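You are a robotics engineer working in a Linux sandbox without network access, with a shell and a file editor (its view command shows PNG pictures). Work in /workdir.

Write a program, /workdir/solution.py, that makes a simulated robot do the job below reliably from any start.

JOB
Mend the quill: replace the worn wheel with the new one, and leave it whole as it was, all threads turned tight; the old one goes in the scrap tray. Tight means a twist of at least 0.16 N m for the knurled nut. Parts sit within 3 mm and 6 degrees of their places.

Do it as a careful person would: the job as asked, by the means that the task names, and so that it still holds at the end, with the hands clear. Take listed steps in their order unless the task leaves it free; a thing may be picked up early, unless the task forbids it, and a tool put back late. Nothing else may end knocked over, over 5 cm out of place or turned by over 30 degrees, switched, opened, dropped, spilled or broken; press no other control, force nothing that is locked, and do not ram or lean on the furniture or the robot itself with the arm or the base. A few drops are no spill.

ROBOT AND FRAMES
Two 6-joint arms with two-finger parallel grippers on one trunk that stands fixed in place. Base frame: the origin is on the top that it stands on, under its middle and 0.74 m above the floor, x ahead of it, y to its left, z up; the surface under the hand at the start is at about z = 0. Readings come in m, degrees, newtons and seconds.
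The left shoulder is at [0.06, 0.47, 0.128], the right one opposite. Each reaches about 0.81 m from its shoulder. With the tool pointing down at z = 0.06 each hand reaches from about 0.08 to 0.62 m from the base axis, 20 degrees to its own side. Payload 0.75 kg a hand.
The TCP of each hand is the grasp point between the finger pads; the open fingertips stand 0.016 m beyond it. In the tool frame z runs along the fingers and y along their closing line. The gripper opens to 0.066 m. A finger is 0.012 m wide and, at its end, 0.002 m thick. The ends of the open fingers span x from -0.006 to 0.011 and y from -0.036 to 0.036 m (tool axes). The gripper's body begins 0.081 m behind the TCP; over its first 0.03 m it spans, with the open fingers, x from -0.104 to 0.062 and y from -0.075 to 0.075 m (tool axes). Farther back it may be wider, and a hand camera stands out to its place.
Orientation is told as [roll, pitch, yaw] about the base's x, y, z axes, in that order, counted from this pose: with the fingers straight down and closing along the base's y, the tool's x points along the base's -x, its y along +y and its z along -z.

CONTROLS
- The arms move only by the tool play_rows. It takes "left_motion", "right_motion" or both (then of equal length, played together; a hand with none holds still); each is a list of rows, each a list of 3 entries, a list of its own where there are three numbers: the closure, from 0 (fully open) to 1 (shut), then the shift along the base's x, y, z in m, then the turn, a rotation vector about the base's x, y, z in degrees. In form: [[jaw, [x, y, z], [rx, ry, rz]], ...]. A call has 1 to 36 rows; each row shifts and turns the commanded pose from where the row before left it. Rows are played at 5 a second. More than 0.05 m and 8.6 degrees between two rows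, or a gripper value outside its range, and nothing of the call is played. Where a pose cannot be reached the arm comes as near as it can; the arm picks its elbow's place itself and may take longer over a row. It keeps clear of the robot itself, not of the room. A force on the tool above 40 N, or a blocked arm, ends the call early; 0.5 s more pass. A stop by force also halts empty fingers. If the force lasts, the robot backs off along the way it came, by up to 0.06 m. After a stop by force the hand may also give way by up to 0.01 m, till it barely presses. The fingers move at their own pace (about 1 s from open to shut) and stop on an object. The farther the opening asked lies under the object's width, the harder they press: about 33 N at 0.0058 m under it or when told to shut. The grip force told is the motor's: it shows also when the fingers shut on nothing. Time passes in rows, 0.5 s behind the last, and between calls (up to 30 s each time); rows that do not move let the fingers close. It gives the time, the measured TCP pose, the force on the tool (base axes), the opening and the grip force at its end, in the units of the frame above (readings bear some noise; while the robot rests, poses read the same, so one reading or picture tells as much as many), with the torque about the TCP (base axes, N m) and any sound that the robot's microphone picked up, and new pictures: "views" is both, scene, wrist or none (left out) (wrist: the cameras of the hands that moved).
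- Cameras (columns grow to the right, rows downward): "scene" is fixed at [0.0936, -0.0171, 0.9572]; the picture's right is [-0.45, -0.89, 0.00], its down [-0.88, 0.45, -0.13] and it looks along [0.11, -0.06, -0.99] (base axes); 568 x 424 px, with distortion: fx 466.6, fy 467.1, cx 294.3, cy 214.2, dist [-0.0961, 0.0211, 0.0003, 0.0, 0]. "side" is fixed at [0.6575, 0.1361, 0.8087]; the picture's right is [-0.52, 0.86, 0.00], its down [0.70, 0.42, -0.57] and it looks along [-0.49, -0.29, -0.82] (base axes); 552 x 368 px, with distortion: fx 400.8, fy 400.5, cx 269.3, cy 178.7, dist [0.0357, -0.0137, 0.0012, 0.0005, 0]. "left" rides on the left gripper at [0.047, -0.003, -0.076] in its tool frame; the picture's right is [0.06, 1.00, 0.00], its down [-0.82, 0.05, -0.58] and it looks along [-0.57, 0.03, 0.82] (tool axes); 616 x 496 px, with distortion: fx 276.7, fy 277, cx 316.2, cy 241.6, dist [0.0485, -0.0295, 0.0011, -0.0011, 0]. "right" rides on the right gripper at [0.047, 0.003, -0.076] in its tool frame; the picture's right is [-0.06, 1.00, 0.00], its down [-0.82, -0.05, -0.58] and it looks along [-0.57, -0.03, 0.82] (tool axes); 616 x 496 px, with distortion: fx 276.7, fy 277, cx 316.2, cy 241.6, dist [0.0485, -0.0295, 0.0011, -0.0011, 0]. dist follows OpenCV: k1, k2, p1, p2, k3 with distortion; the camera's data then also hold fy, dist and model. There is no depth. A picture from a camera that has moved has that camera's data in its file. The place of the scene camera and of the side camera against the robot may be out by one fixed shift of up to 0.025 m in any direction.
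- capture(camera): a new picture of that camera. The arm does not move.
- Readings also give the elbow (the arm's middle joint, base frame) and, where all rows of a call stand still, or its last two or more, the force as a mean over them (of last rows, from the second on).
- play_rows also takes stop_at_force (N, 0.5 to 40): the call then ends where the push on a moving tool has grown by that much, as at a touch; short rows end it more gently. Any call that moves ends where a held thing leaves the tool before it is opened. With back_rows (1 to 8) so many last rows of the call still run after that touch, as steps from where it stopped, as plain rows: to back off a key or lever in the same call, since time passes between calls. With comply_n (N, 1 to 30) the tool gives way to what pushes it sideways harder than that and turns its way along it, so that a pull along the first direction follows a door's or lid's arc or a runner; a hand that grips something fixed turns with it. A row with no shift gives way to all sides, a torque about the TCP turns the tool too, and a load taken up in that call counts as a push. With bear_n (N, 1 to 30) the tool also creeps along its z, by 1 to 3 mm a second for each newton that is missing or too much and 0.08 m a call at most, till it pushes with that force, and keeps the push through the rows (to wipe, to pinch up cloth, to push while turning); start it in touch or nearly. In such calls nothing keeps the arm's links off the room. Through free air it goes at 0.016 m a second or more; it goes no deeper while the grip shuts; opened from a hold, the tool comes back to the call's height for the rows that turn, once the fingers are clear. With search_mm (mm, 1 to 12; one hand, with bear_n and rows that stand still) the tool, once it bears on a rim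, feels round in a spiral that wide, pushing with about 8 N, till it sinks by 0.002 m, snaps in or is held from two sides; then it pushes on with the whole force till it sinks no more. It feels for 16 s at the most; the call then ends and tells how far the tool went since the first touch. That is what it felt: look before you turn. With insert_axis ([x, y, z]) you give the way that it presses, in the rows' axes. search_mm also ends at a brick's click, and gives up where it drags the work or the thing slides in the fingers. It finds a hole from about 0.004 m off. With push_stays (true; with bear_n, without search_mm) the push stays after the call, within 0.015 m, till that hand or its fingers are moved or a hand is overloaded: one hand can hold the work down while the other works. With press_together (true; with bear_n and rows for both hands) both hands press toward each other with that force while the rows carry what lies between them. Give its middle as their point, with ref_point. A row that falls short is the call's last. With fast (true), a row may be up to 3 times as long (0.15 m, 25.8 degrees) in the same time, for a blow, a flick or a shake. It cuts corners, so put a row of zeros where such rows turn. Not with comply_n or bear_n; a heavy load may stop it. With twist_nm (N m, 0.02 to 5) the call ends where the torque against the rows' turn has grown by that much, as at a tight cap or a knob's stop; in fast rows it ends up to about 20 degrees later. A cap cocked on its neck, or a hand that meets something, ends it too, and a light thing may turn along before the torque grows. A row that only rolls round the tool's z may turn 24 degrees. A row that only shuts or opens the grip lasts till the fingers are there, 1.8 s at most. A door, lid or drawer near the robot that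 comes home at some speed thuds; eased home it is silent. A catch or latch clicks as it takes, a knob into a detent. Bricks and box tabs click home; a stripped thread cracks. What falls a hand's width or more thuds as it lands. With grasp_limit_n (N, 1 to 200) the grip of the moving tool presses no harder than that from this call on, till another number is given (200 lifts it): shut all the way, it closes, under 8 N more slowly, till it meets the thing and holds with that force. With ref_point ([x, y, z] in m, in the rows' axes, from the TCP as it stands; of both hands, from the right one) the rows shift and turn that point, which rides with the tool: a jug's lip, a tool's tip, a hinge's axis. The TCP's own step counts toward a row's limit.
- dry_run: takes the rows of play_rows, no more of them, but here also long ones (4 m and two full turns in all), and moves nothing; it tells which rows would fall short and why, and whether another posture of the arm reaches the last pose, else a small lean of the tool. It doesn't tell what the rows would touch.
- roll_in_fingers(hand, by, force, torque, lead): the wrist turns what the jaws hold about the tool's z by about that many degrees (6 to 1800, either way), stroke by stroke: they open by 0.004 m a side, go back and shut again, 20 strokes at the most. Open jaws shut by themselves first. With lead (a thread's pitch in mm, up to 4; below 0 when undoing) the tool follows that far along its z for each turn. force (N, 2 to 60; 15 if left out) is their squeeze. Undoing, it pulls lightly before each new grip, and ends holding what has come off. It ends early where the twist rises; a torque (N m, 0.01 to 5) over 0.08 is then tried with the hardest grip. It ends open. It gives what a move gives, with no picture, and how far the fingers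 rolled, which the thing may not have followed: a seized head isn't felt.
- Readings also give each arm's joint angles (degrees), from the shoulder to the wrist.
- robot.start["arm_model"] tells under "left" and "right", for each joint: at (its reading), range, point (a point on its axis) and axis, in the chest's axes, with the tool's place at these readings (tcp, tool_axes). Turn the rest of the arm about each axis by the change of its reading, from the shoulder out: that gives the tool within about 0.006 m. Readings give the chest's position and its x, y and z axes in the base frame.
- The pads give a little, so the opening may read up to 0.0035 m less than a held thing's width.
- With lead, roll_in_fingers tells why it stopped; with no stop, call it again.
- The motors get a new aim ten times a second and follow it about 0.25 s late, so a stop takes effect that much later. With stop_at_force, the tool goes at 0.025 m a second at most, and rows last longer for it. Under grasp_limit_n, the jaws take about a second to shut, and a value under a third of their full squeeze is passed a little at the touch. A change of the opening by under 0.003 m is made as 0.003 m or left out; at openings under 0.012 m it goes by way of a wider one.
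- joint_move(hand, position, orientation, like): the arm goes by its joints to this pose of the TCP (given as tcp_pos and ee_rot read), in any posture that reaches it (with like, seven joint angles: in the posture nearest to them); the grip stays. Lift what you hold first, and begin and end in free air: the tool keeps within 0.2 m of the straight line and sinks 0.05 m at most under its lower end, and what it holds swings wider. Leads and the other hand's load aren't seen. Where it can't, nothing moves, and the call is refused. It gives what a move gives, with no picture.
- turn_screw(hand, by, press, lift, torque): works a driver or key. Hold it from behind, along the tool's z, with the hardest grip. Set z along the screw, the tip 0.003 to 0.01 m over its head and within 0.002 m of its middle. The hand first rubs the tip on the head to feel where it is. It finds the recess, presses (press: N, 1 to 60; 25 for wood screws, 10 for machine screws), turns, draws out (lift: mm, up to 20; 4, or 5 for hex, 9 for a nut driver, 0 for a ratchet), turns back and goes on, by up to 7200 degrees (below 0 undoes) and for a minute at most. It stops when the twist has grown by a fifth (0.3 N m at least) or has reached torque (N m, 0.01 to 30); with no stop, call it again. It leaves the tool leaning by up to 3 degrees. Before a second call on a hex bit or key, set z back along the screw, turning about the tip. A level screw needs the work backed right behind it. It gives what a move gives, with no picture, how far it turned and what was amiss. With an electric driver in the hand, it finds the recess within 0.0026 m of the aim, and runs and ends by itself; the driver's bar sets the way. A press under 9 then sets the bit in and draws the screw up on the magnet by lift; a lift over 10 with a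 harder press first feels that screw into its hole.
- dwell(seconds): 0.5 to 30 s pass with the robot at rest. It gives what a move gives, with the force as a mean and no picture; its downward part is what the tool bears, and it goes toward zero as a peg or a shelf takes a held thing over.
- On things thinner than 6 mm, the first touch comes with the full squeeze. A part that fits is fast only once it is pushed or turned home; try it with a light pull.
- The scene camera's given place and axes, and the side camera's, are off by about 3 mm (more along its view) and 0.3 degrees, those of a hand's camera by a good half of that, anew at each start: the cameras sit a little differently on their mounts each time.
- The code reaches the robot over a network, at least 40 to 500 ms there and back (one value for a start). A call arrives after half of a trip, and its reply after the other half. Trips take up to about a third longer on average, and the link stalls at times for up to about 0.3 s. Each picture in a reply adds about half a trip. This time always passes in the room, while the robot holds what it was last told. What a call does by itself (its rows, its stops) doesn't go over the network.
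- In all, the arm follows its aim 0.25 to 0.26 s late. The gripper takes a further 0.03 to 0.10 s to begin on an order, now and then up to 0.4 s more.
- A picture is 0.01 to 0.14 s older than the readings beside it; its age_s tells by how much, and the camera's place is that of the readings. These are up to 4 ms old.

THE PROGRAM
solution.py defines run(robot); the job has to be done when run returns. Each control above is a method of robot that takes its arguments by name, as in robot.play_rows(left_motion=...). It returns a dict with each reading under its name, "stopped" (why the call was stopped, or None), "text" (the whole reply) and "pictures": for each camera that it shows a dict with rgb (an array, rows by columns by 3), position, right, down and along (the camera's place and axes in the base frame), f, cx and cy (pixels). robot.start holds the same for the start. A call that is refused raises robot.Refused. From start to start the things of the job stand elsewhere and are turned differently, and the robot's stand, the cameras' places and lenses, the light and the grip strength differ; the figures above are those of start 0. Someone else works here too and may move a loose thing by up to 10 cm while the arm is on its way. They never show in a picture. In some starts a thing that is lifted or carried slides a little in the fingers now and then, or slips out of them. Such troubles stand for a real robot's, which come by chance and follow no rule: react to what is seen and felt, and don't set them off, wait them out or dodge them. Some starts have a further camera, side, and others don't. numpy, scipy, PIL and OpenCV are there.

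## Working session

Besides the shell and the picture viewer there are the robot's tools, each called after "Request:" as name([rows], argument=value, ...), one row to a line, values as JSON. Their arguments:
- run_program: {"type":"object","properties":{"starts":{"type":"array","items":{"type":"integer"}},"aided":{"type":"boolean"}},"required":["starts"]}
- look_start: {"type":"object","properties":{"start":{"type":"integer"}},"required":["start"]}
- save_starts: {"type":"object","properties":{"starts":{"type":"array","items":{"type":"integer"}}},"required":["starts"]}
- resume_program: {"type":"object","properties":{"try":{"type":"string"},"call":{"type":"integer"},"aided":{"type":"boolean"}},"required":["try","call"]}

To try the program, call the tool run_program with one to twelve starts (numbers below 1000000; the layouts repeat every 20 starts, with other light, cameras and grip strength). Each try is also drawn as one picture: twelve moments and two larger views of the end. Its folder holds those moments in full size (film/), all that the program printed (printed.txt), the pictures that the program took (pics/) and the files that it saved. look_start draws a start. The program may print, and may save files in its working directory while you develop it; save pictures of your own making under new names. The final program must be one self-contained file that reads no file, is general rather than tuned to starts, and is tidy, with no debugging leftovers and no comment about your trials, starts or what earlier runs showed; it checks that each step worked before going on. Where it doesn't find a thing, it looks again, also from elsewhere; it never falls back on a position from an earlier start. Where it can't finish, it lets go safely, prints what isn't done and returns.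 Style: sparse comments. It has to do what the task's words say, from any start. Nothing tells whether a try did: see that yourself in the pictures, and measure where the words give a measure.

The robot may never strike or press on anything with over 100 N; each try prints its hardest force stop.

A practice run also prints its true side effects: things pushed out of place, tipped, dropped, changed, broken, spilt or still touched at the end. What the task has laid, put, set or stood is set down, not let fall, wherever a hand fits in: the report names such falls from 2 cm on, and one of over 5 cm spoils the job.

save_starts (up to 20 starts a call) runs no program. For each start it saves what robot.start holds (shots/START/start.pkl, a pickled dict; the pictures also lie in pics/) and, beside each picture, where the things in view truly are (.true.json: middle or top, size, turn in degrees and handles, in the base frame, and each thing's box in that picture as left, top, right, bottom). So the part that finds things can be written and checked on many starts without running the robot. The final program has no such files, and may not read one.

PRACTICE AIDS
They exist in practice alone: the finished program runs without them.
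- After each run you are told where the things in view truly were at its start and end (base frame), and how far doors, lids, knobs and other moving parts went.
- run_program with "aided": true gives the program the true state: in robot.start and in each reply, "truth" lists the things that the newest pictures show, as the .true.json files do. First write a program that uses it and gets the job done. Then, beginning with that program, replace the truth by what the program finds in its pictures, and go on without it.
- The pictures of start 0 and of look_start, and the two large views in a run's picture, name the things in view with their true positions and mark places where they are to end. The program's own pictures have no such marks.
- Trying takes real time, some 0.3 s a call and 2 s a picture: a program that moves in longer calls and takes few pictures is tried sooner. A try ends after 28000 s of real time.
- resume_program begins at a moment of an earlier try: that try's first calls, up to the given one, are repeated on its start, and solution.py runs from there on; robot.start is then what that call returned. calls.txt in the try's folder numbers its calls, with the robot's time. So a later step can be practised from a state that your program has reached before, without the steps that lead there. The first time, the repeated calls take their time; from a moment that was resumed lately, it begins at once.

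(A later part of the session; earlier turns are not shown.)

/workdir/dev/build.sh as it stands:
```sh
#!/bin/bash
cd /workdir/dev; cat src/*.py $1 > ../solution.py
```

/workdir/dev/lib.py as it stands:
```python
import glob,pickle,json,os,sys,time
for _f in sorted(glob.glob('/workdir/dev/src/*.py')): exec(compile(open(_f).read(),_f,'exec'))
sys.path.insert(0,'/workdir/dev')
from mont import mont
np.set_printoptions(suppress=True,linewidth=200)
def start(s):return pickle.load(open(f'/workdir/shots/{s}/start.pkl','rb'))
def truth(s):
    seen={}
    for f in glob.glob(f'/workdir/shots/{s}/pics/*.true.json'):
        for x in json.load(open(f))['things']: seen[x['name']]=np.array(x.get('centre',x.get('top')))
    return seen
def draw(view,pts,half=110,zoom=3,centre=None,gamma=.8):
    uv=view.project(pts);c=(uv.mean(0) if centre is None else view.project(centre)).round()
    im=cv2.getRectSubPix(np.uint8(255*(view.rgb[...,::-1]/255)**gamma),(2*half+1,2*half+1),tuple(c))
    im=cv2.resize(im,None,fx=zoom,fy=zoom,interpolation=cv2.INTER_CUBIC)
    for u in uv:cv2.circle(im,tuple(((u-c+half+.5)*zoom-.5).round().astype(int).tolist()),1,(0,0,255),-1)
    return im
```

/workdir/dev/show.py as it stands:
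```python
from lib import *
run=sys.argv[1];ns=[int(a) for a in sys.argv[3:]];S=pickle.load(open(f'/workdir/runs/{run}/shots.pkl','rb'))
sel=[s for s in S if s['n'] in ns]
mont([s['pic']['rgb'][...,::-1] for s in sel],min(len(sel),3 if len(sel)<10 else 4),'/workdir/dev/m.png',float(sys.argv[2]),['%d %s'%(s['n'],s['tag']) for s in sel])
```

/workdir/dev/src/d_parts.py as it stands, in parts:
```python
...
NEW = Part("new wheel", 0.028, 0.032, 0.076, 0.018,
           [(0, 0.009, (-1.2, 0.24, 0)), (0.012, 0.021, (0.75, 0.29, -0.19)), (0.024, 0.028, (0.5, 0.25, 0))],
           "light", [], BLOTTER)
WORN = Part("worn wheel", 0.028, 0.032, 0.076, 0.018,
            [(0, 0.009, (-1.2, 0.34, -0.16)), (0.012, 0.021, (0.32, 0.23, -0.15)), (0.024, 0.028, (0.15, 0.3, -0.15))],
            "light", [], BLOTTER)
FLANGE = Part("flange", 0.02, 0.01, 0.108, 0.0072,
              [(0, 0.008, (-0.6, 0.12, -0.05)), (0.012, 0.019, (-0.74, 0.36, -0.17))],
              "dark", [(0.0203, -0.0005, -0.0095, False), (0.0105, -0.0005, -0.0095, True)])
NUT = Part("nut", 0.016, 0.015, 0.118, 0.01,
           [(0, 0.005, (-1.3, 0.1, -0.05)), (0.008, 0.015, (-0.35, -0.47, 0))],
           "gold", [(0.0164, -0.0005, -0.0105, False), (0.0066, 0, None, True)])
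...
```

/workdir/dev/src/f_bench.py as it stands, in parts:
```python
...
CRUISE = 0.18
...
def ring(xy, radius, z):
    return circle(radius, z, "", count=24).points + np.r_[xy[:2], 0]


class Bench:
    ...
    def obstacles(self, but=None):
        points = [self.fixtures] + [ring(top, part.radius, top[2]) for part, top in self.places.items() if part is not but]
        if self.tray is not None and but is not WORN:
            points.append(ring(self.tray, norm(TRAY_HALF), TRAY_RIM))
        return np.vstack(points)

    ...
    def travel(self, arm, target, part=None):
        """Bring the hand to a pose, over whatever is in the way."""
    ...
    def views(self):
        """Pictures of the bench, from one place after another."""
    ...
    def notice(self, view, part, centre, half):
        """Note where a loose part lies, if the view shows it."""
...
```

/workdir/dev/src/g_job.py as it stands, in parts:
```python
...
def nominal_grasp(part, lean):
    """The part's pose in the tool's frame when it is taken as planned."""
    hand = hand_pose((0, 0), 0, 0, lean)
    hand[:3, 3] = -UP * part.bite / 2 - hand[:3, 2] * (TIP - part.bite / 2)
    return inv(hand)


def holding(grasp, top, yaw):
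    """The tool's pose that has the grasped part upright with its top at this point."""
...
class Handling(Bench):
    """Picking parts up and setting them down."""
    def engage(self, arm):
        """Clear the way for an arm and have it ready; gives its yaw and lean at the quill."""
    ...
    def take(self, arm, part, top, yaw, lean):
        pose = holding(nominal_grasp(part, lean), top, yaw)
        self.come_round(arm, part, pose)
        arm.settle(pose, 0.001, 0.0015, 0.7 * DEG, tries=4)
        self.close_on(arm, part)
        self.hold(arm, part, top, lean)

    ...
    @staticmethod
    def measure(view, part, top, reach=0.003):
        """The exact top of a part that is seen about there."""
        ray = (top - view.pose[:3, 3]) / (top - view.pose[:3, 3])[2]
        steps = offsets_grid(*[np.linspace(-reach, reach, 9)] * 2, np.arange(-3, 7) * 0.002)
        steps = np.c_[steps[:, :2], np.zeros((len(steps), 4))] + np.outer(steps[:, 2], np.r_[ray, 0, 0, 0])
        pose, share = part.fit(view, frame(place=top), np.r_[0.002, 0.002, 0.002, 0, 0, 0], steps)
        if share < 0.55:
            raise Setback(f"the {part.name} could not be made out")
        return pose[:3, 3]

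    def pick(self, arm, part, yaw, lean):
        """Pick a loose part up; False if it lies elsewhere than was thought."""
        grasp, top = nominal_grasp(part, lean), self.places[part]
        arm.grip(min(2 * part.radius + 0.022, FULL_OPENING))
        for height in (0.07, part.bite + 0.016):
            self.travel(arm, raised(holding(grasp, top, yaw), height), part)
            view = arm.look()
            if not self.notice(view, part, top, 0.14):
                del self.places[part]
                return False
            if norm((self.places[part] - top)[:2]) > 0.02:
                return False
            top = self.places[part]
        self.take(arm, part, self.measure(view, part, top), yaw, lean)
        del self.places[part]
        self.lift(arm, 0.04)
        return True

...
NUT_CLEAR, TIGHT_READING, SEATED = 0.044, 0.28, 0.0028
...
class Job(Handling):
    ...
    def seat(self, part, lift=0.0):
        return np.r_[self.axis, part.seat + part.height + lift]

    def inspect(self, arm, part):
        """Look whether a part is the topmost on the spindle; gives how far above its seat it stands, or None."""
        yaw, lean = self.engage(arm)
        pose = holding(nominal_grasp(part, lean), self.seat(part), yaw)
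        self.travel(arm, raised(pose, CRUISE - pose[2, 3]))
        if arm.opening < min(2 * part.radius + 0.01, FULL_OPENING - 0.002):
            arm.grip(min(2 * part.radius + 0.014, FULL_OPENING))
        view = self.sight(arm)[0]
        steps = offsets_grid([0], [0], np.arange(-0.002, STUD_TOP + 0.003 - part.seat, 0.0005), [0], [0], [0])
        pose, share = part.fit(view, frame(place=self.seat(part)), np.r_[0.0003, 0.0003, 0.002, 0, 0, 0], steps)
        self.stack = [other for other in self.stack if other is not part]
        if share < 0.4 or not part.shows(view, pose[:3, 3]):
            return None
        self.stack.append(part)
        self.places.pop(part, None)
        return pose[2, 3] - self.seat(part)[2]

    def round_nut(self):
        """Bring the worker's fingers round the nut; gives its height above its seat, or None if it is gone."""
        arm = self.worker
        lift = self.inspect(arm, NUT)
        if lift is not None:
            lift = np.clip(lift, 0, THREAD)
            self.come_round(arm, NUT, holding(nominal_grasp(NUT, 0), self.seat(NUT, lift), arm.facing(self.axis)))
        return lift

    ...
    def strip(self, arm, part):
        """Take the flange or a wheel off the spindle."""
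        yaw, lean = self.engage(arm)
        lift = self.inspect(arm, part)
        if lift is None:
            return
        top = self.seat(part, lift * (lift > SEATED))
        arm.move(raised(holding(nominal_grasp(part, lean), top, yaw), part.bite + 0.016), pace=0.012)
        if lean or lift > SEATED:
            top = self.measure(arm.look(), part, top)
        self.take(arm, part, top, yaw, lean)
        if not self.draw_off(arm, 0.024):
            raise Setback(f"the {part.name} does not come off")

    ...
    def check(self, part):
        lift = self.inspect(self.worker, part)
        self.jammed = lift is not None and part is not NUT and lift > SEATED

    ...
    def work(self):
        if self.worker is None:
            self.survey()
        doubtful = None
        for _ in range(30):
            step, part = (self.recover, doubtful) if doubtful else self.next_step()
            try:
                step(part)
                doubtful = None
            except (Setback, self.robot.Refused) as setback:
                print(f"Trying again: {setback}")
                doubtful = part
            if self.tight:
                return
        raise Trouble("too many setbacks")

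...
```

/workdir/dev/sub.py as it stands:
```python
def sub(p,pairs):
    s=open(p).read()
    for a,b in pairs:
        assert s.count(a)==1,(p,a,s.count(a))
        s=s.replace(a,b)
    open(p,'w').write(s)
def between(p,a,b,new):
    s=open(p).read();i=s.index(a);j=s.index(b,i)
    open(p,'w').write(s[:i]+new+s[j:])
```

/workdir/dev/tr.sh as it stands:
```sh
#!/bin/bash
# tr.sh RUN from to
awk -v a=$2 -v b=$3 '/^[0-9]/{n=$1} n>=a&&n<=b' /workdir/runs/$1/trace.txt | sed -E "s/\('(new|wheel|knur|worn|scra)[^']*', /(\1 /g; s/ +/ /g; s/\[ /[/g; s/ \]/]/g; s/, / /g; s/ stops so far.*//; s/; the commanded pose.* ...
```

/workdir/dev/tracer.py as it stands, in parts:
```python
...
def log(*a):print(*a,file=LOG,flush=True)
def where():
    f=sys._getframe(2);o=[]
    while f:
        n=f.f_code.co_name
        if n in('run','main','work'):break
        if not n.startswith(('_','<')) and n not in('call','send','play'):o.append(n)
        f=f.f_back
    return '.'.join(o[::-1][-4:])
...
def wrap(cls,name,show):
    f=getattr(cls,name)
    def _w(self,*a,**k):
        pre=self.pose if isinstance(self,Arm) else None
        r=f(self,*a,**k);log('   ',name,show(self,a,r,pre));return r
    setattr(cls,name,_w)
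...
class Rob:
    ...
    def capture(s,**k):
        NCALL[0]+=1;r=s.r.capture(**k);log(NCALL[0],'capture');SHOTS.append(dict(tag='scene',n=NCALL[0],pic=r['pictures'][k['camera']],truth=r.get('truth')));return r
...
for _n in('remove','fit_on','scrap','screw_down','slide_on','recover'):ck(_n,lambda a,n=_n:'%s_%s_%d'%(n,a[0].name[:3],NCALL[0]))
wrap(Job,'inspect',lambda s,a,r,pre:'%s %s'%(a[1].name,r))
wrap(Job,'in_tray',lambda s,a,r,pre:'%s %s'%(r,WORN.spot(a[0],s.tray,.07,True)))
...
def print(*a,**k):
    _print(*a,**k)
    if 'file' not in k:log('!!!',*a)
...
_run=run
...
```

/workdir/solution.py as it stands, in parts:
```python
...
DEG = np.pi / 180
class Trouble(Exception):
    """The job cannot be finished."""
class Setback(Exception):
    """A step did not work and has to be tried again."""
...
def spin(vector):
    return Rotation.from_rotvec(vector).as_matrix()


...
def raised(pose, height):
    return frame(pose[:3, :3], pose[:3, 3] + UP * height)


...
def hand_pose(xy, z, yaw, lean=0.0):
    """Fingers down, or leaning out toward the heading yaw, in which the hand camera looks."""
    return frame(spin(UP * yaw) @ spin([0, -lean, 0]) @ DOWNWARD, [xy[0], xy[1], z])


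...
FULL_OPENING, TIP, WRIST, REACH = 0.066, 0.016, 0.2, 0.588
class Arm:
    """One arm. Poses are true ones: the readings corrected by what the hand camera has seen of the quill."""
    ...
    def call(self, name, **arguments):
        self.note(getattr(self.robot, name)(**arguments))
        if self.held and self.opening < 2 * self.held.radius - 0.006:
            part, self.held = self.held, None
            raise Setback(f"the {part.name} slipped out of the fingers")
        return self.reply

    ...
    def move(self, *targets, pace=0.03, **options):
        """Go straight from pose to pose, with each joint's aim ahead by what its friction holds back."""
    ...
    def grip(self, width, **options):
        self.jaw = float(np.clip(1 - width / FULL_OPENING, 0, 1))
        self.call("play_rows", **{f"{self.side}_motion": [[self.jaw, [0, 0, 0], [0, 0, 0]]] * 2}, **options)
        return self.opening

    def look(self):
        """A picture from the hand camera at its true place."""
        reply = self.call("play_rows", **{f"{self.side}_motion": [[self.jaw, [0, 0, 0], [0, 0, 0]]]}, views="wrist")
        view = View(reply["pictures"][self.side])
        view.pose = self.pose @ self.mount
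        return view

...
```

View /workdir/runs/014_start18/film.png

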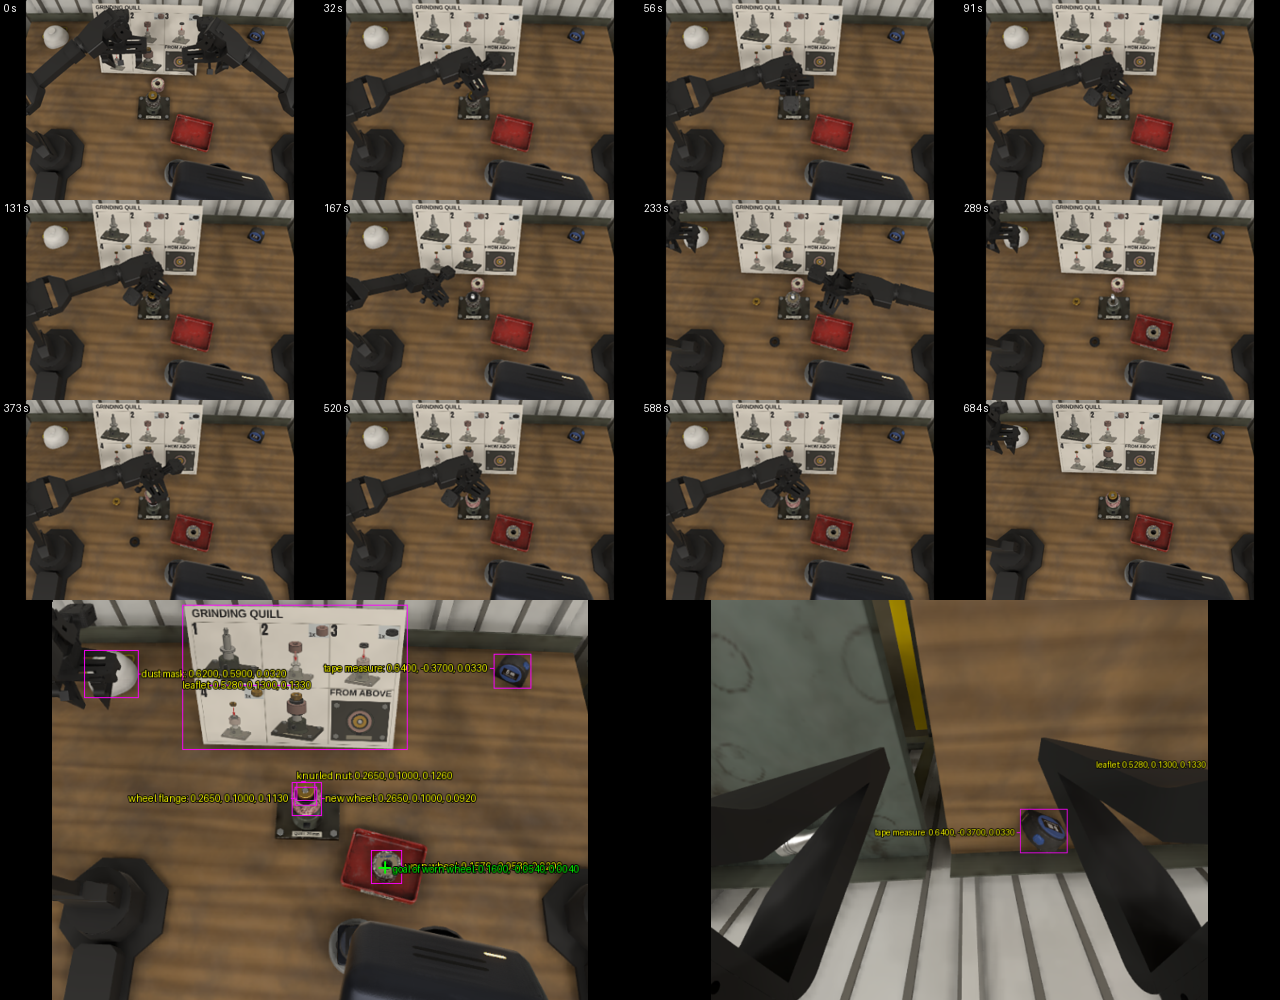

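```bash
cd /workdir && dev/tr.sh 014_start18 184 231 165 | grep -v "travel miss\|fit \|learn\|sight True" | sed -E 's/\(wheel.*//' ; cd dev;  python show.py 014_start18 0.8 $(seq 184 230)
```

```text
184 t283 r scrap.look tcp [-112.7 -161.6 125.4] yaw 76 tilt [7.2 28.9] F [-0.8 1.4 -7.6] Tz 0.02 op 0.066 0.1 
 truth [(new [0.367 0.088 0.016] 0) 
 in_tray True [(0.6721597 array([0.166 -0.046]))]
=== checkpoint fit_on_new_184 call 184
 stance [-11. 0.]
185 t288 r engage.park.travel.move tcp [115.9 -599.2 251.] yaw -0 tilt [0.1 0.] F [-8.8 1.9 -5.6] Tz -0.07 op 0.066 0.0 
186 t289 l fit_on.fetch.pick.grip tcp [117.9 380.4 248.8] yaw 0 tilt [-0.4 -0.1] F [4.2 0.1 3.5] Tz 0.01 op 0.066 0.1 
187 t293 l fetch.pick.travel.move tcp [96.5 -10.3 95.8] yaw -11 tilt [0.6 1.1] F [-9.7 13.6 -3.6] Tz -0.01 op 0.066 0.0 
188 t294 l fit_on.fetch.pick.look tcp [97.1 -11.2 95.4] yaw -11 tilt [0.6 1.1] F [-10.3 14.4 -2.5] Tz -0.01 op 0.066 0.0 
 truth [(new [0.375 0.035 0.016] 0) 
 notice new wheel False [0.378 0.098 0.032]
189 t298 l views.park.travel.move tcp [116. 382.3 256.3] yaw -0 tilt [0.4 -1.2] F [-10.7 -0.5 -7.7] Tz 0.07 op 0.066 0.0 
190 capture
 notice new wheel True [0.385 0.044 0.032]
 stance [-34. 5.]
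191 t299 l fit_on.fetch.pick.grip tcp [115.9 383.2 257.1] yaw -0 tilt [0.1 -1.3] F [-9.6 -0.2 -7.5] Tz 0.05 op 0.066 0.1 
192 t304 l fetch.pick.travel.move tcp [107. -63.8 93.3] yaw -34 tilt [4.3 -1.8] F [-11.8 16.6 -3.6] Tz 0.02 op 0.066 0.1 
193 t304 l fit_on.fetch.pick.look tcp [107.4 -65.1 93.3] yaw -34 tilt [4.4 -1.9] F [-11.8 16.4 -3.6] Tz 0.04 op 0.066 0.1 
 truth [(new [0.375 0.035 0.016] 0) 
 notice new wheel True [0.383 0.047 0.032]
194 t306 l fetch.pick.travel.move tcp [106.7 -60.8 64.2] yaw -34 tilt [4. -2.6] F [2.9 -3.8 4.9] Tz 0.03 op 0.066 0.1 
195 t306 l fit_on.fetch.pick.look tcp [106.3 -60.2 61.5] yaw -34 tilt [3.8 -2.6] F [3. -4.5 3.7] Tz 0.02 op 0.066 0.0 
 truth [(new [0.375 0.035 0.016] 0) 
 notice new wheel True [0.383 0.047 0.032]
196 t308 l pick.take.come_round.settle tcp [109.5 -62.8 56.9] yaw -34 tilt [4.4 -3.] F [-9.8 14.9 0.2] Tz -0.03 op 0.066 0.0 
197 t309 l take.come_round.lower.move tcp [110. -64.7 53.1] yaw -34 tilt [4.5 -3.1] F [-8.4 13.7 0.2] Tz 0.02 op 0.066 0.0 
198 t310 l take.come_round.lower.move tcp [109.8 -64.6 47.6] yaw -34 tilt [4.4 -3.1] F [-0.5 -0.1 3.5] Tz -0.03 op 0.066 0.0 
199 t311 l take.come_round.lower.move tcp [109.7 -64.5 43.3] yaw -34 tilt [4.2 -2.9] F [2.5 -4.1 4.7] Tz 0.0 op 0.066 0.0 
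200 t312 l take.come_round.lower.move tcp [109.2 -63.9 37.3] yaw -34 tilt [4. -2.6] F [2.7 -3.2 4.6] Tz -0.01 op 0.066 0.0 
201 t313 l take.come_round.lower.move tcp [108.1 -61.8 30.5] yaw -34 tilt [4.1 -2.6] F [3.4 -4.5 4.4] Tz 0.06 op 0.066 0.0 
 lower left -1.2
202 t314 l fetch.pick.take.settle tcp [108.8 -62.1 28.2] yaw -34 tilt [4.3 -2.7] F [4.3 -6.7 2.] Tz 0.11 op 0.066 0.2 
203 t315 l fetch.pick.take.settle tcp [108.8 -62.2 28.1] yaw -34 tilt [4.4 -2.8] F [-1. 2.9 -0.6] Tz -0.04 op 0.066 0.2 
204 t316 l fetch.pick.take.settle tcp [109.1 -62.6 29.1] yaw -34 tilt [4.4 -2.8] F [-8. 11. -2.1] Tz -0.05 op 0.066 0.1 
205 t318 l pick.take.close_on.relax tcp [109.2 -62.9 29.2] yaw -34 tilt [4.5 -2.9] F [-3.9 5.9 -0.6] Tz -0.01 op 0.066 0.1 
206 t319 l pick.take.close_on.grip tcp [108.8 -62.9 29.1] yaw -34 tilt [4.4 -2.9] F [-2.2 4.1 -0.5] Tz 0.01 op 0.0551 32.5 
207 t321 l fetch.pick.lift.move tcp [107.9 -61.7 58.2] yaw -34 tilt [3.7 -2.] foot [108.5 -61.9 28.7] ax [0.6 -0.9] F [-0.8 1.7 -9.2] Tz -0.02 op 0.0551 32.8 
 stance [19. 5.]
208 t322 l fetch.put_aside.travel.move tcp [108.3 -63.4 77.4] yaw -34 tilt [3.6 -2.2] foot [108.9 -63.7 48.] ax [0.7 -0.7] F [-1. 1.1 -9.1] Tz -0.01 op 0.0551 32.6 
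209 t324 l fetch.put_aside.travel.move tcp [101.6 38.1 112.] yaw -2 tilt [6.8 -0.3] F [0. 0.1 -0.1] Tz 0.0 op 0.0 25.9 stopped in row 5 (left hand): the held thing l
!!! Trying again: the new wheel slipped out of the fingers
=== checkpoint recover_new_209 call 209
210 t326 l recover.clear_hands.grip tcp [101.8 38.2 112.] yaw -2 tilt [6.9 -0.2] F [2. -2.9 1.4] Tz -0.02 op 0.0657 0.0 
211 t328 l recover.clear_hands.lift.move tcp [102.8 36.7 160.7] yaw -2 tilt [6. 0.7] F [-0.6 0.5 -6.3] Tz 0.0 op 0.0657 0.1 
212 t330 l check.inspect.travel.move tcp [0.3 -2.2 183.1] yaw -60 tilt [-1.1 -0.2] F [4.9 -8.6 1.] Tz 0.03 op 0.0657 0.1 
213 t331 l check.inspect.sight.look tcp [-0. -2.3 183.2] yaw -60 tilt [-1.2 -0.3] F [5.7 -9.9 0.5] Tz 0.02 op 0.0657 0.1 
 truth [(new [0.395 0.106 0.016] 0) 
 inspect new wheel None
=== checkpoint fit_on_new_213 call 213
214 t335 l views.park.travel.move tcp [113.6 384.6 252.8] yaw -0 tilt [0.2 0.1] F [-11.3 -0.8 -8.4] Tz 0.03 op 0.0657 0.1 
215 capture
 notice new wheel True [0.405 0.116 0.032]
 stance [-7. 0.]
216 t337 l fit_on.fetch.pick.grip tcp [114. 385.7 253.7] yaw -0 tilt [0.3 0.1] F [-9.5 -1.3 -6.9] Tz 0.04 op 0.0657 0.0 
217 t341 l fetch.pick.travel.move tcp [125.2 7.6 94.4] yaw -7 tilt [0.1 0.9] F [-11.4 13.6 -3.5] Tz -0.07 op 0.0657 0.0 
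218 t342 l fit_on.fetch.pick.look tcp [125.3 6.4 94.4] yaw -7 tilt [0.1 0.9] F [-10.9 13.2 -1.8] Tz -0.05 op 0.0657 0.0 
 truth [(new [0.395 0.106 0.016] 0) 
 notice new wheel True [0.404 0.118 0.032]
219 t343 l fetch.pick.travel.move tcp [129.6 7.4 65.3] yaw -7 tilt [0.1 0.2] F [2.3 -2.7 4.7] Tz 0.01 op 0.0657 0.1 
220 t344 l fit_on.fetch.pick.look tcp [129.6 7.6 64.1] yaw -7 tilt [0. 0.2] F [1.9 -2.7 4.] Tz -0.01 op 0.0657 0.0 
 truth [(new [0.395 0.106 0.016] 0) 
 notice new wheel True [0.404 0.118 0.032]
221 t345 l pick.take.come_round.settle tcp [129.1 8.3 57.3] yaw -7 tilt [-0.1 0.4] F [2.6 -2.5 5.2] Tz 0.06 op 0.0657 0.1 
222 t346 l take.come_round.lower.move tcp [128.3 8.4 51.1] yaw -7 tilt [-0. 0.2] F [1.9 -1.7 4.6] Tz -0.03 op 0.0657 0.0 
223 t347 l take.come_round.lower.move tcp [129. 9.3 44.3] yaw -7 tilt [-0.2 0.] F [2.1 -3. 5.5] Tz 0.0 op 0.0657 0.1 
224 t348 l take.come_round.lower.move tcp [129.9 8.9 39.1] yaw -7 tilt [0.2 -0.4] F [3.4 -2. 4.9] Tz -0.01 op 0.0657 0.0 
225 t349 l take.come_round.lower.move tcp [129.2 7.4 35.7] yaw -7 tilt [0.3 -0.4] F [-0.7 1.4 5.7] Tz 0.04 op 0.0657 0.1 
226 t350 l take.come_round.lower.move tcp [129.4 7.2 33.2] yaw -7 tilt [0.2 -0.3] F [-5.8 3.8 7.] Tz 0.13 op 0.0657 0.1 
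227 t351 l take.come_round.lower.move tcp [129. 8.2 29.3] yaw -7 tilt [0.1 0.4] F [-8.3 7.8 5.] Tz 0.04 op 0.0657 0.1 
 lower left -2.5
228 t352 l pick.take.close_on.relax tcp [128.8 8.4 29.1] yaw -7 tilt [-0. 0.4] F [2.2 -3.4 5.] Tz 0.03 op 0.0657 0.1 
229 t354 l pick.take.close_on.grip tcp [128.7 8.4 29.] yaw -7 tilt [-0. 0.4] F [3.6 -4.3 5.9] Tz -0.02 op 0.0551 33.1 
230 t355 l fetch.pick.lift.move tcp [126.3 10.9 53.7] yaw -7 tilt [-1.4 1.9] foot [126.5 11.7 24.5] ax [1.3 -1.9] F [-1.7 1.4 -8.9] Tz 0.0 op 0.0551 32.8 
=== checkpoint slide_on_new_230 call 230
231 t356 l fit_on.slide_on.travel.move tcp [128.5 9.3 84.1] yaw -7 tilt [-1.5 0.3] foot [128.7 9.3 54.9] ax [1.5 -0.2] F [-0.6 2.2 -8.1] Tz 0.01 op 0.0551 32.6 
```

View /workdir/dev/m.png

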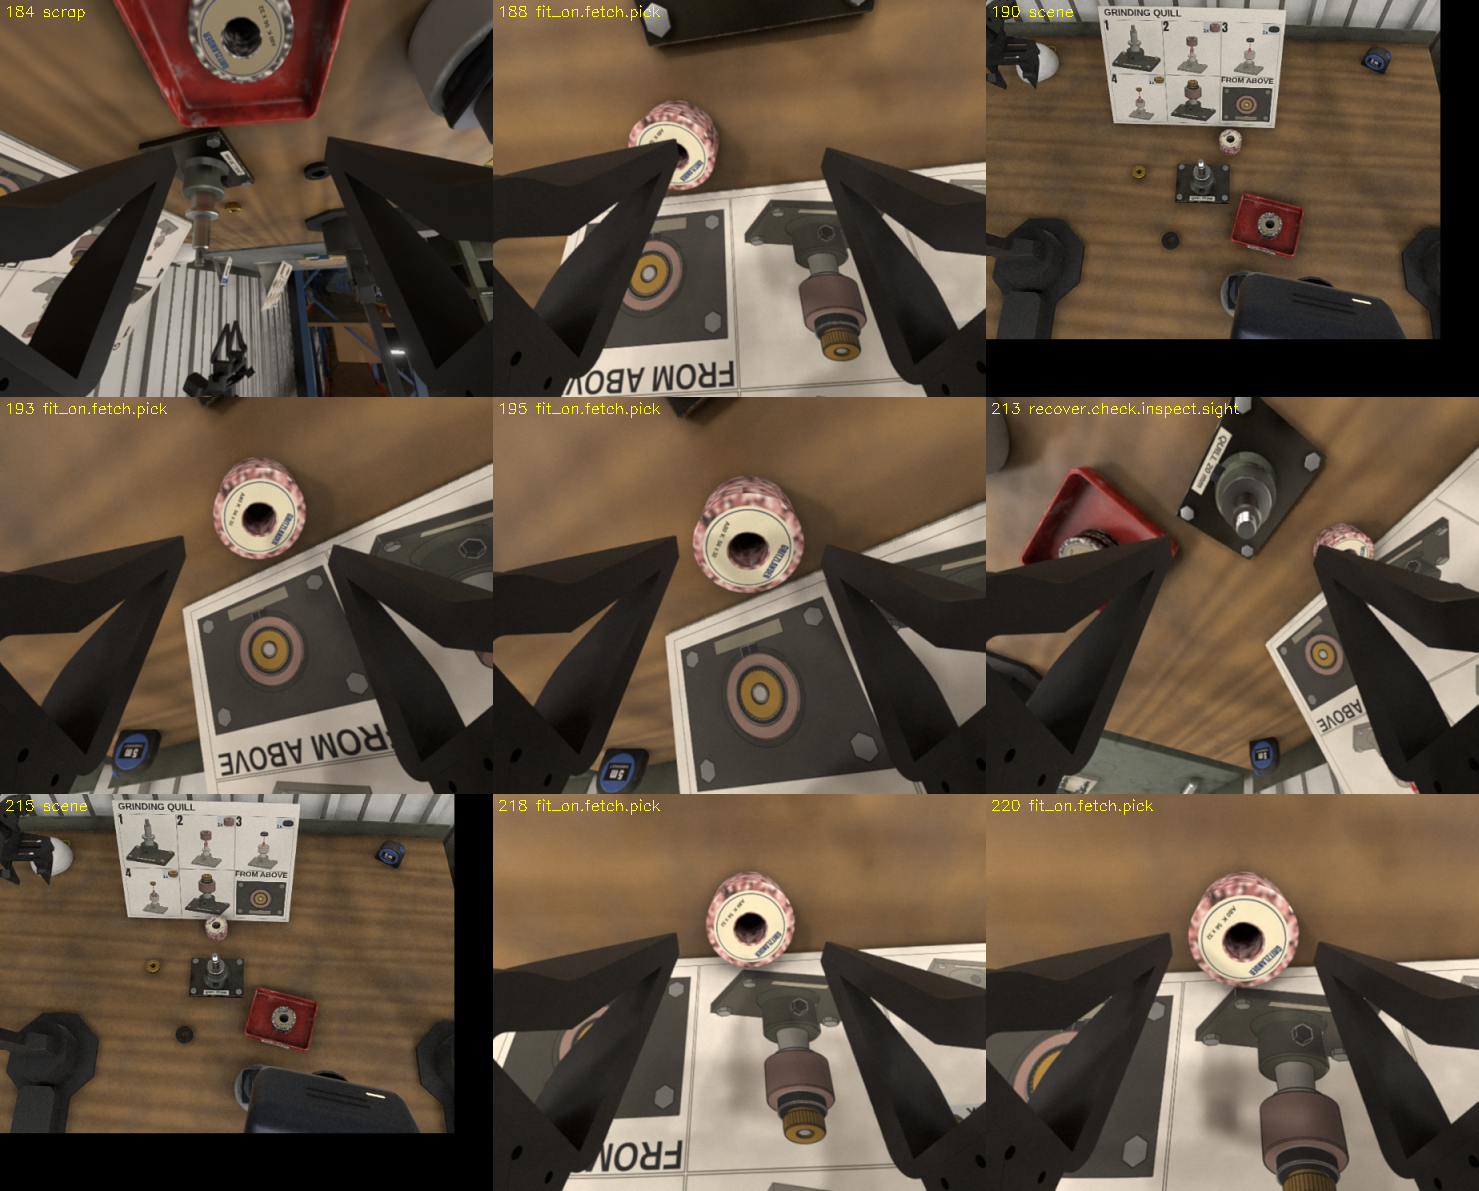

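```bash
cd /workdir
python - <<'E'
import pickle
S=pickle.load(open('/workdir/runs/014_start12/shots.pkl','rb'))
for s in S:
    if s['n']==334:
        for t in s['truth']:print(t)
E
grep -h -B6 "held thing left" runs/013_start0/trace.txt | grep -v truth | cut -c1-170; cat dev/exp_common.py | head -30
```

```text
{'name': 'new wheel', 'centre': [0.315, 0.05, 0.092], 'size': [0.056, 0.056, 0.032], 'yaw': -157.0, 'tilt': 0, 'foot_top_z': [0.076, 0.108]}
{'name': 'wheel flange', 'centre': [0.315, 0.05, 0.113], 'size': [0.04, 0.04, 0.01], 'yaw': -128.0, 'tilt': 0, 'foot_top_z': [0.108, 0.118]}
{'name': 'knurled nut', 'centre': [0.26, -0.03, 0.008], 'size': [0.032, 0.032, 0.015], 'yaw': -116.0, 'tilt': 0, 'foot_top_z': [0.0, 0.015]}
{'name': 'worn wheel', 'centre': [0.234, -0.16, 0.02], 'size': [0.056, 0.056, 0.032], 'yaw': -92.0, 'tilt': 0, 'foot_top_z': [0.004, 0.036]}
{'name': 'scrap tray', 'top': [0.233, -0.158, 0.004], 'size': [0.136, 0.106], 'yaw': -65.0}
{'name': 'scrap tray', 'centre': [0.233, -0.158, 0.013], 'size': [0.15, 0.12, 0.026], 'yaw': -65.0, 'tilt': 0, 'foot_top_z': [0.0, 0.026]}
{'name': 'leaflet', 'centre': [0.567, 0.15, 0.133], 'size': [0.42, 0.193, 0.265], 'yaw': -73.0, 'tilt': 0, 'foot_top_z': [0.0, 0.265]}
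230 t332 r fetch.pick.take.settle                 tcp [-197.8 -122.9   30.7] yaw 58 tilt [0.1 0.3] F [1.2 6.8 0.2] Tz 0.0 op 0.066 0.0  stops so far=1, the hardest at 48 
231 t333 r fetch.pick.take.settle                 tcp [-197.7 -123.6   30.8] yaw 58 tilt [-0.  0.] F [-0.7  3.8 -1.9] Tz 0.03 op 0.066 0.1  stops so far=1, the hardest at
232 t334 r pick.take.close_on.relax               tcp [-197.7 -123.8   30.8] yaw 58 tilt [-0.  0.] F [ 0.6  4.2 -0.6] Tz 0.08 op 0.066 0.1  stops so far=1, the hardest at
233 t336 r pick.take.close_on.grip                tcp [-197.9 -123.9   30.8] yaw 58 tilt [-0.  0.] F [1.6 6.4 1. ] Tz 0.01 op 0.055 33.4  stops so far=1, the hardest at 4
234 t337 r fetch.pick.lift.move                   tcp [-198.2 -124.9   70.4] yaw 59 tilt [-0.2 -0. ] foot [-197.5 -124.9   40.5] ax [0.1 0.1] F [-1.3  0.1 -8.1] Tz 0.0 op
=== checkpoint slide_on_new_234 call 234
235 t340 r fit_on.slide_on.travel.move            tcp [-78.8 -48.  137.5] yaw 62 tilt [-0.2 -0.1] F [-0.7 -1.2 -0.5] Tz 0.01 op 0.0 24.6 stopped in row 7 (right hand): th

import pickle,time
np.set_printoptions(suppress=True,linewidth=200,legacy="1.25")
def fmt(g):return np.r_[g[:3]*1000,g[3:]/DEG].round(2)
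SHOTS=[]
def snap(arm,tag,**kw):
    v=arm.look();SHOTS.append(dict(tag=tag,pic=arm.reply['pictures'][arm.side],cam=v.pose.copy(),pose=arm.pose,mount=arm.mount.copy(),opening=arm.opening,truth=arm.reply.get('truth'),**kw));return v
def tell(arm,tag,Q):
    r=arm.reply
    print(tag,'t',r['time_s'],'pos',((arm.pose[:3,3]-Q[:3,3])*1000).round(1),'F',arm.force,'T',arm.torque,'open',arm.opening,r[arm.side+'_finger_force'],'stop',r['stopped'],{k:v for k,v in r.items() if not k.startswith(('left','right','chest','time_s','stopped','text','pictures','truth'))})
def sight(arm,Q,coarse=False,stack=3,tag='sight',held=None):
    v=snap(arm,tag,Q=Q);P=Q
    if coarse:
        yaw=np.arctan2(Q[1,0],Q[0,0])
        print('fingers',arm.find_fingers(v),(arm.mount[:3,3]*1000).round(2))
        (a,b,c),=find_plate(v,Q[:2,3],0.07,yaw+np.r_[-9:10:3]*DEG,(0.94,1,1.06));P=frame(spin(UP*c),[*b,0])
    e=PLATE+circle(0.0051,STUD_TOP,'light',1,24)
    e=e[~behind(v.pose[:3,3],apply(P,e.points),P,BODY+[(.029,.076,.108),(.021,.108,.118),(.017,.118,.131)][:stack])]
    if held is not None:e=e[~behind(v.pose[:3,3],apply(P,e.points),frame(place=arm.pose[:3,3]),[(held+.002,-.03,0)])]
    if coarse:P=fit_edges(v,e[e.points[:,2]<.1],P,np.r_[[.02]*3,[.1]*3],[6,4,3])[0]
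    pose=arm.pose
    P,share,info=fit_edges(v,e,P,np.r_[[.01]*3,[.05]*3],[10,6,4,3,2,2] if len(arm.sightings)<3 else [3,2,2],pivot=(P@inv(Q)@pose)[:3,3])
    seen=Q@inv(P)@pose
    before=gap(pose,seen)
    if share>.6:arm.learn(seen,info)
    SHOTS[-1].update(cam=arm.pose@arm.mount,pose=arm.pose,mount=arm.mount.copy())
    print(tag,'share %.2f'%share,(seen[:3,3]-Q[:3,3]).round(4),'surprise',fmt(before))
def begin(robot):
    L,R=Arm(robot,'left'),Arm(robot,'right')
    v=View(robot.start['pictures']['scene'])
```

```bash
cd /workdir/dev && cat > ed.py <<'E'
from sub import *
sub('src/d_parts.py',[('0.01, 0.108, 0.0072,','0.01, 0.108, 0.0062,'),('0.015, 0.118, 0.01,','0.015, 0.118, 0.0085,')])
sub('src/f_bench.py',[('''        points = [self.fixtures] + [ring(top, part.radius, top[2]) for part, top in self.places.items() if part is not but]
''','''        points = [self.fixtures] + [ring(top, part.radius, top[2]) for part, top in self.places.items() if part is not but]
        points += [ring(self.axis, part.radius, part.seat + part.height) for part in self.stack if part is not but]
''')])
p='src/g_job.py'
sub(p,[('''    def measure(view, part, top, reach=0.003):''','''    def measure(view, part, top):'''),
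('''*[np.linspace(-reach, reach, 9)] * 2''','''*[np.arange(-8, 9) * 0.0008] * 2'''),
('''    def inspect(self, arm, part):
        """Look whether a part is the topmost on the spindle; gives how far above its seat it stands, or None."""
        yaw, lean = self.engage(arm)
        pose = holding(nominal_grasp(part, lean), self.seat(part), yaw)
        self.travel(arm, raised(pose, CRUISE - pose[2, 3]))
''','''    def inspect(self, part):
        """Look whether a part is the topmost on the spindle; gives how far above its seat it stands, or None."""
        arm = self.worker
        self.travel(arm, hand_pose(self.axis, CRUISE, *self.engage(arm)))
'''),
('lift = self.inspect(arm, NUT)','lift = self.inspect(NUT)'),
('lift = self.inspect(self.worker, part)','lift = self.inspect(part)'),
('''        lift = self.inspect(arm, part)
        self.tight''','''        lift = self.inspect(part)
        self.tight'''),
('''        yaw, lean = self.engage(arm)
        lift = self.inspect(arm, part)
        if lift is None:
            return
        top = self.seat(part, lift * (lift > SEATED))
        arm.move(raised(holding(nominal_grasp(part, lean), top, yaw), part.bite + 0.016), pace=0.012)
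        if lean or lift > SEATED:
''','''        lift = self.inspect(part)
        if lift is None:
            return
        yaw, lean = self.engage(arm)
        top = self.seat(part, lift * (lift > SEATED))
        pose = holding(nominal_grasp(part, lean), top, yaw)
        if arm is not self.worker:
            arm.grip(FULL_OPENING)
            self.travel(arm, raised(pose, CRUISE - pose[2, 3]))
        arm.move(raised(pose, part.bite + 0.018), pace=0.012)
        if arm is not self.worker or lift > SEATED:
'''),
('''        for height in (0.07, part.bite + 0.016):
            self.travel(arm, raised(holding(grasp, top, yaw), height), part)
            view = arm.look()
            if not self.notice(view, part, top, 0.14):
                del self.places[part]
                return False
            if norm((self.places[part] - top)[:2]) > 0.02:
                return False
            top = self.places[part]
        self.take(arm, part, self.measure(view, part, top), yaw, lean)
''','''        self.travel(arm, raised(holding(grasp, top, yaw), 0.07), part)
        if not self.notice(arm.look(), part, top, 0.14):
            del self.places[part]
            return False
        if norm((self.places[part] - top)[:2]) > 0.02:
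            return False
        top = self.places[part]
        self.travel(arm, raised(holding(grasp, top, yaw), part.bite + 0.016), part)
        self.take(arm, part, self.measure(arm.look(), part, top), yaw, lean)
'''),
])
sub('tracer.py',[("wrap(Job,'inspect',lambda s,a,r,pre:'%s %s'%(a[1].name,r))","wrap(Job,'inspect',lambda s,a,r,pre:'%s %s'%(a[0].name,r))")])
E
python ed.py && cat > chaos.py <<'E'


RNG=np.random.default_rng(int(time.time()*1000)%2**31);CH=dict(rows=None,drops=0,target=None,max=8,p=.8,setbacks=0)
_hold=Handling.hold
def _h(arm,part,top,lean):
    _hold(arm,part,top,lean)
    CH['rows']=int(RNG.integers(0,11)) if part in CH['target'] and RNG.random()<CH['p'] and CH['drops']<CH['max'] else None
Handling.hold=staticmethod(_h)
_send=Arm.send
def _s(self,steps,**o):
    w=where()
    if self.held and CH['rows'] is not None and ('travel' in w or ('draw_off' in w and RNG.random()<.1)):
        if CH['rows']<len(steps):
            k=CH['rows'];CH['rows']=None;CH['drops']+=1;CH['setbacks']=0;part=self.held;self.held=None
            if len(steps)>1 and k==0:k=1
            st=(steps+[np.zeros(6)]*3)[:k+3][-36:];jaw=1-(2*part.radius+.004)/FULL_OPENING
            self.call('play_rows',**{self.side+'_motion':[[self.jaw if i<k else jaw,s[:3].tolist(),(s[3:]/DEG).tolist()] for i,s in enumerate(st)]})
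            for s in st:self.aimed=spin(s[3:])@self.aimed
            self.lag=np.zeros(6);self.grip(0);at=self.pose[:3,3]-np.r_[JOB[0].axis,0]
            r=self.robot.capture(camera='scene');CH['last']=(part.name,w,at.round(3))
            log('DROP',part.name,w,at.round(3))
            raise Setback(f"the {part.name} slipped out of the fingers")
        CH['rows']-=len(steps)
    return _send(self,steps,**o)
Arm.send=_s
_rec=Job.recover
def _r(self,part):
    CH['setbacks']+=1
    if CH['setbacks']>CH.get('patience',2):raise Trouble('chaos: gave up')
    _rec(self,part)
    if 'last' in CH:
        v=next(self.views());T=SHOTS[-1]['truth'] or []
        q=[t for t in T if 'quill' in t['name']];me=[t for t in T if part.name.split()[0] in t['name']]
        log('LAND',*CH.pop('last'),'->',[(np.round(np.array(t['centre'])-np.r_[q[0].get('centre',q[0].get('top'))[:2] if q else self.axis,0],3),t['tilt'],t['foot_top_z']) for t in me if 'centre' in t],'call',NCALL[0])
Job.recover=_r
def main(robot):
    CH['target']=[[NUT],[FLANGE],[NEW,WORN],[NUT]][int(RNG.integers(0,4))];log('target',[p.name for p in CH['target']])
    _run(robot)
E
./build.sh "tracer.py chaos.py"; sed -i 's/for _ in range(30):/for _ in range(30):/' ../solution.py; python -c "import ast;ast.parse(open('/workdir/solution.py').read())"; grep -n "quill\|Quill" <(python - <<'E'
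import json,glob
f=glob.glob('/workdir/shots/0/pics/*scene*.true.json')[0]
for t in json.load(open(f))['things']:print(t)
E
)
```

```text
(no output)
```

```bash
cd /workdir/dev && python - <<'E'
from sub import *
sub('chaos.py',[("q=[t for t in T if 'quill' in t['name']];","q=[t for t in self.robot.start['truth'] if t['name'][:4] in('knur','worn')];"),
("q[0].get('centre',q[0].get('top'))[:2] if q else self.axis","q[0]['centre'][:2]")])
E
sed -i 's/for _ in range(30):/for _ in range(40):/' src/g_job.py; ./build.sh "tracer.py chaos.py"
```

```text
(no output)
```

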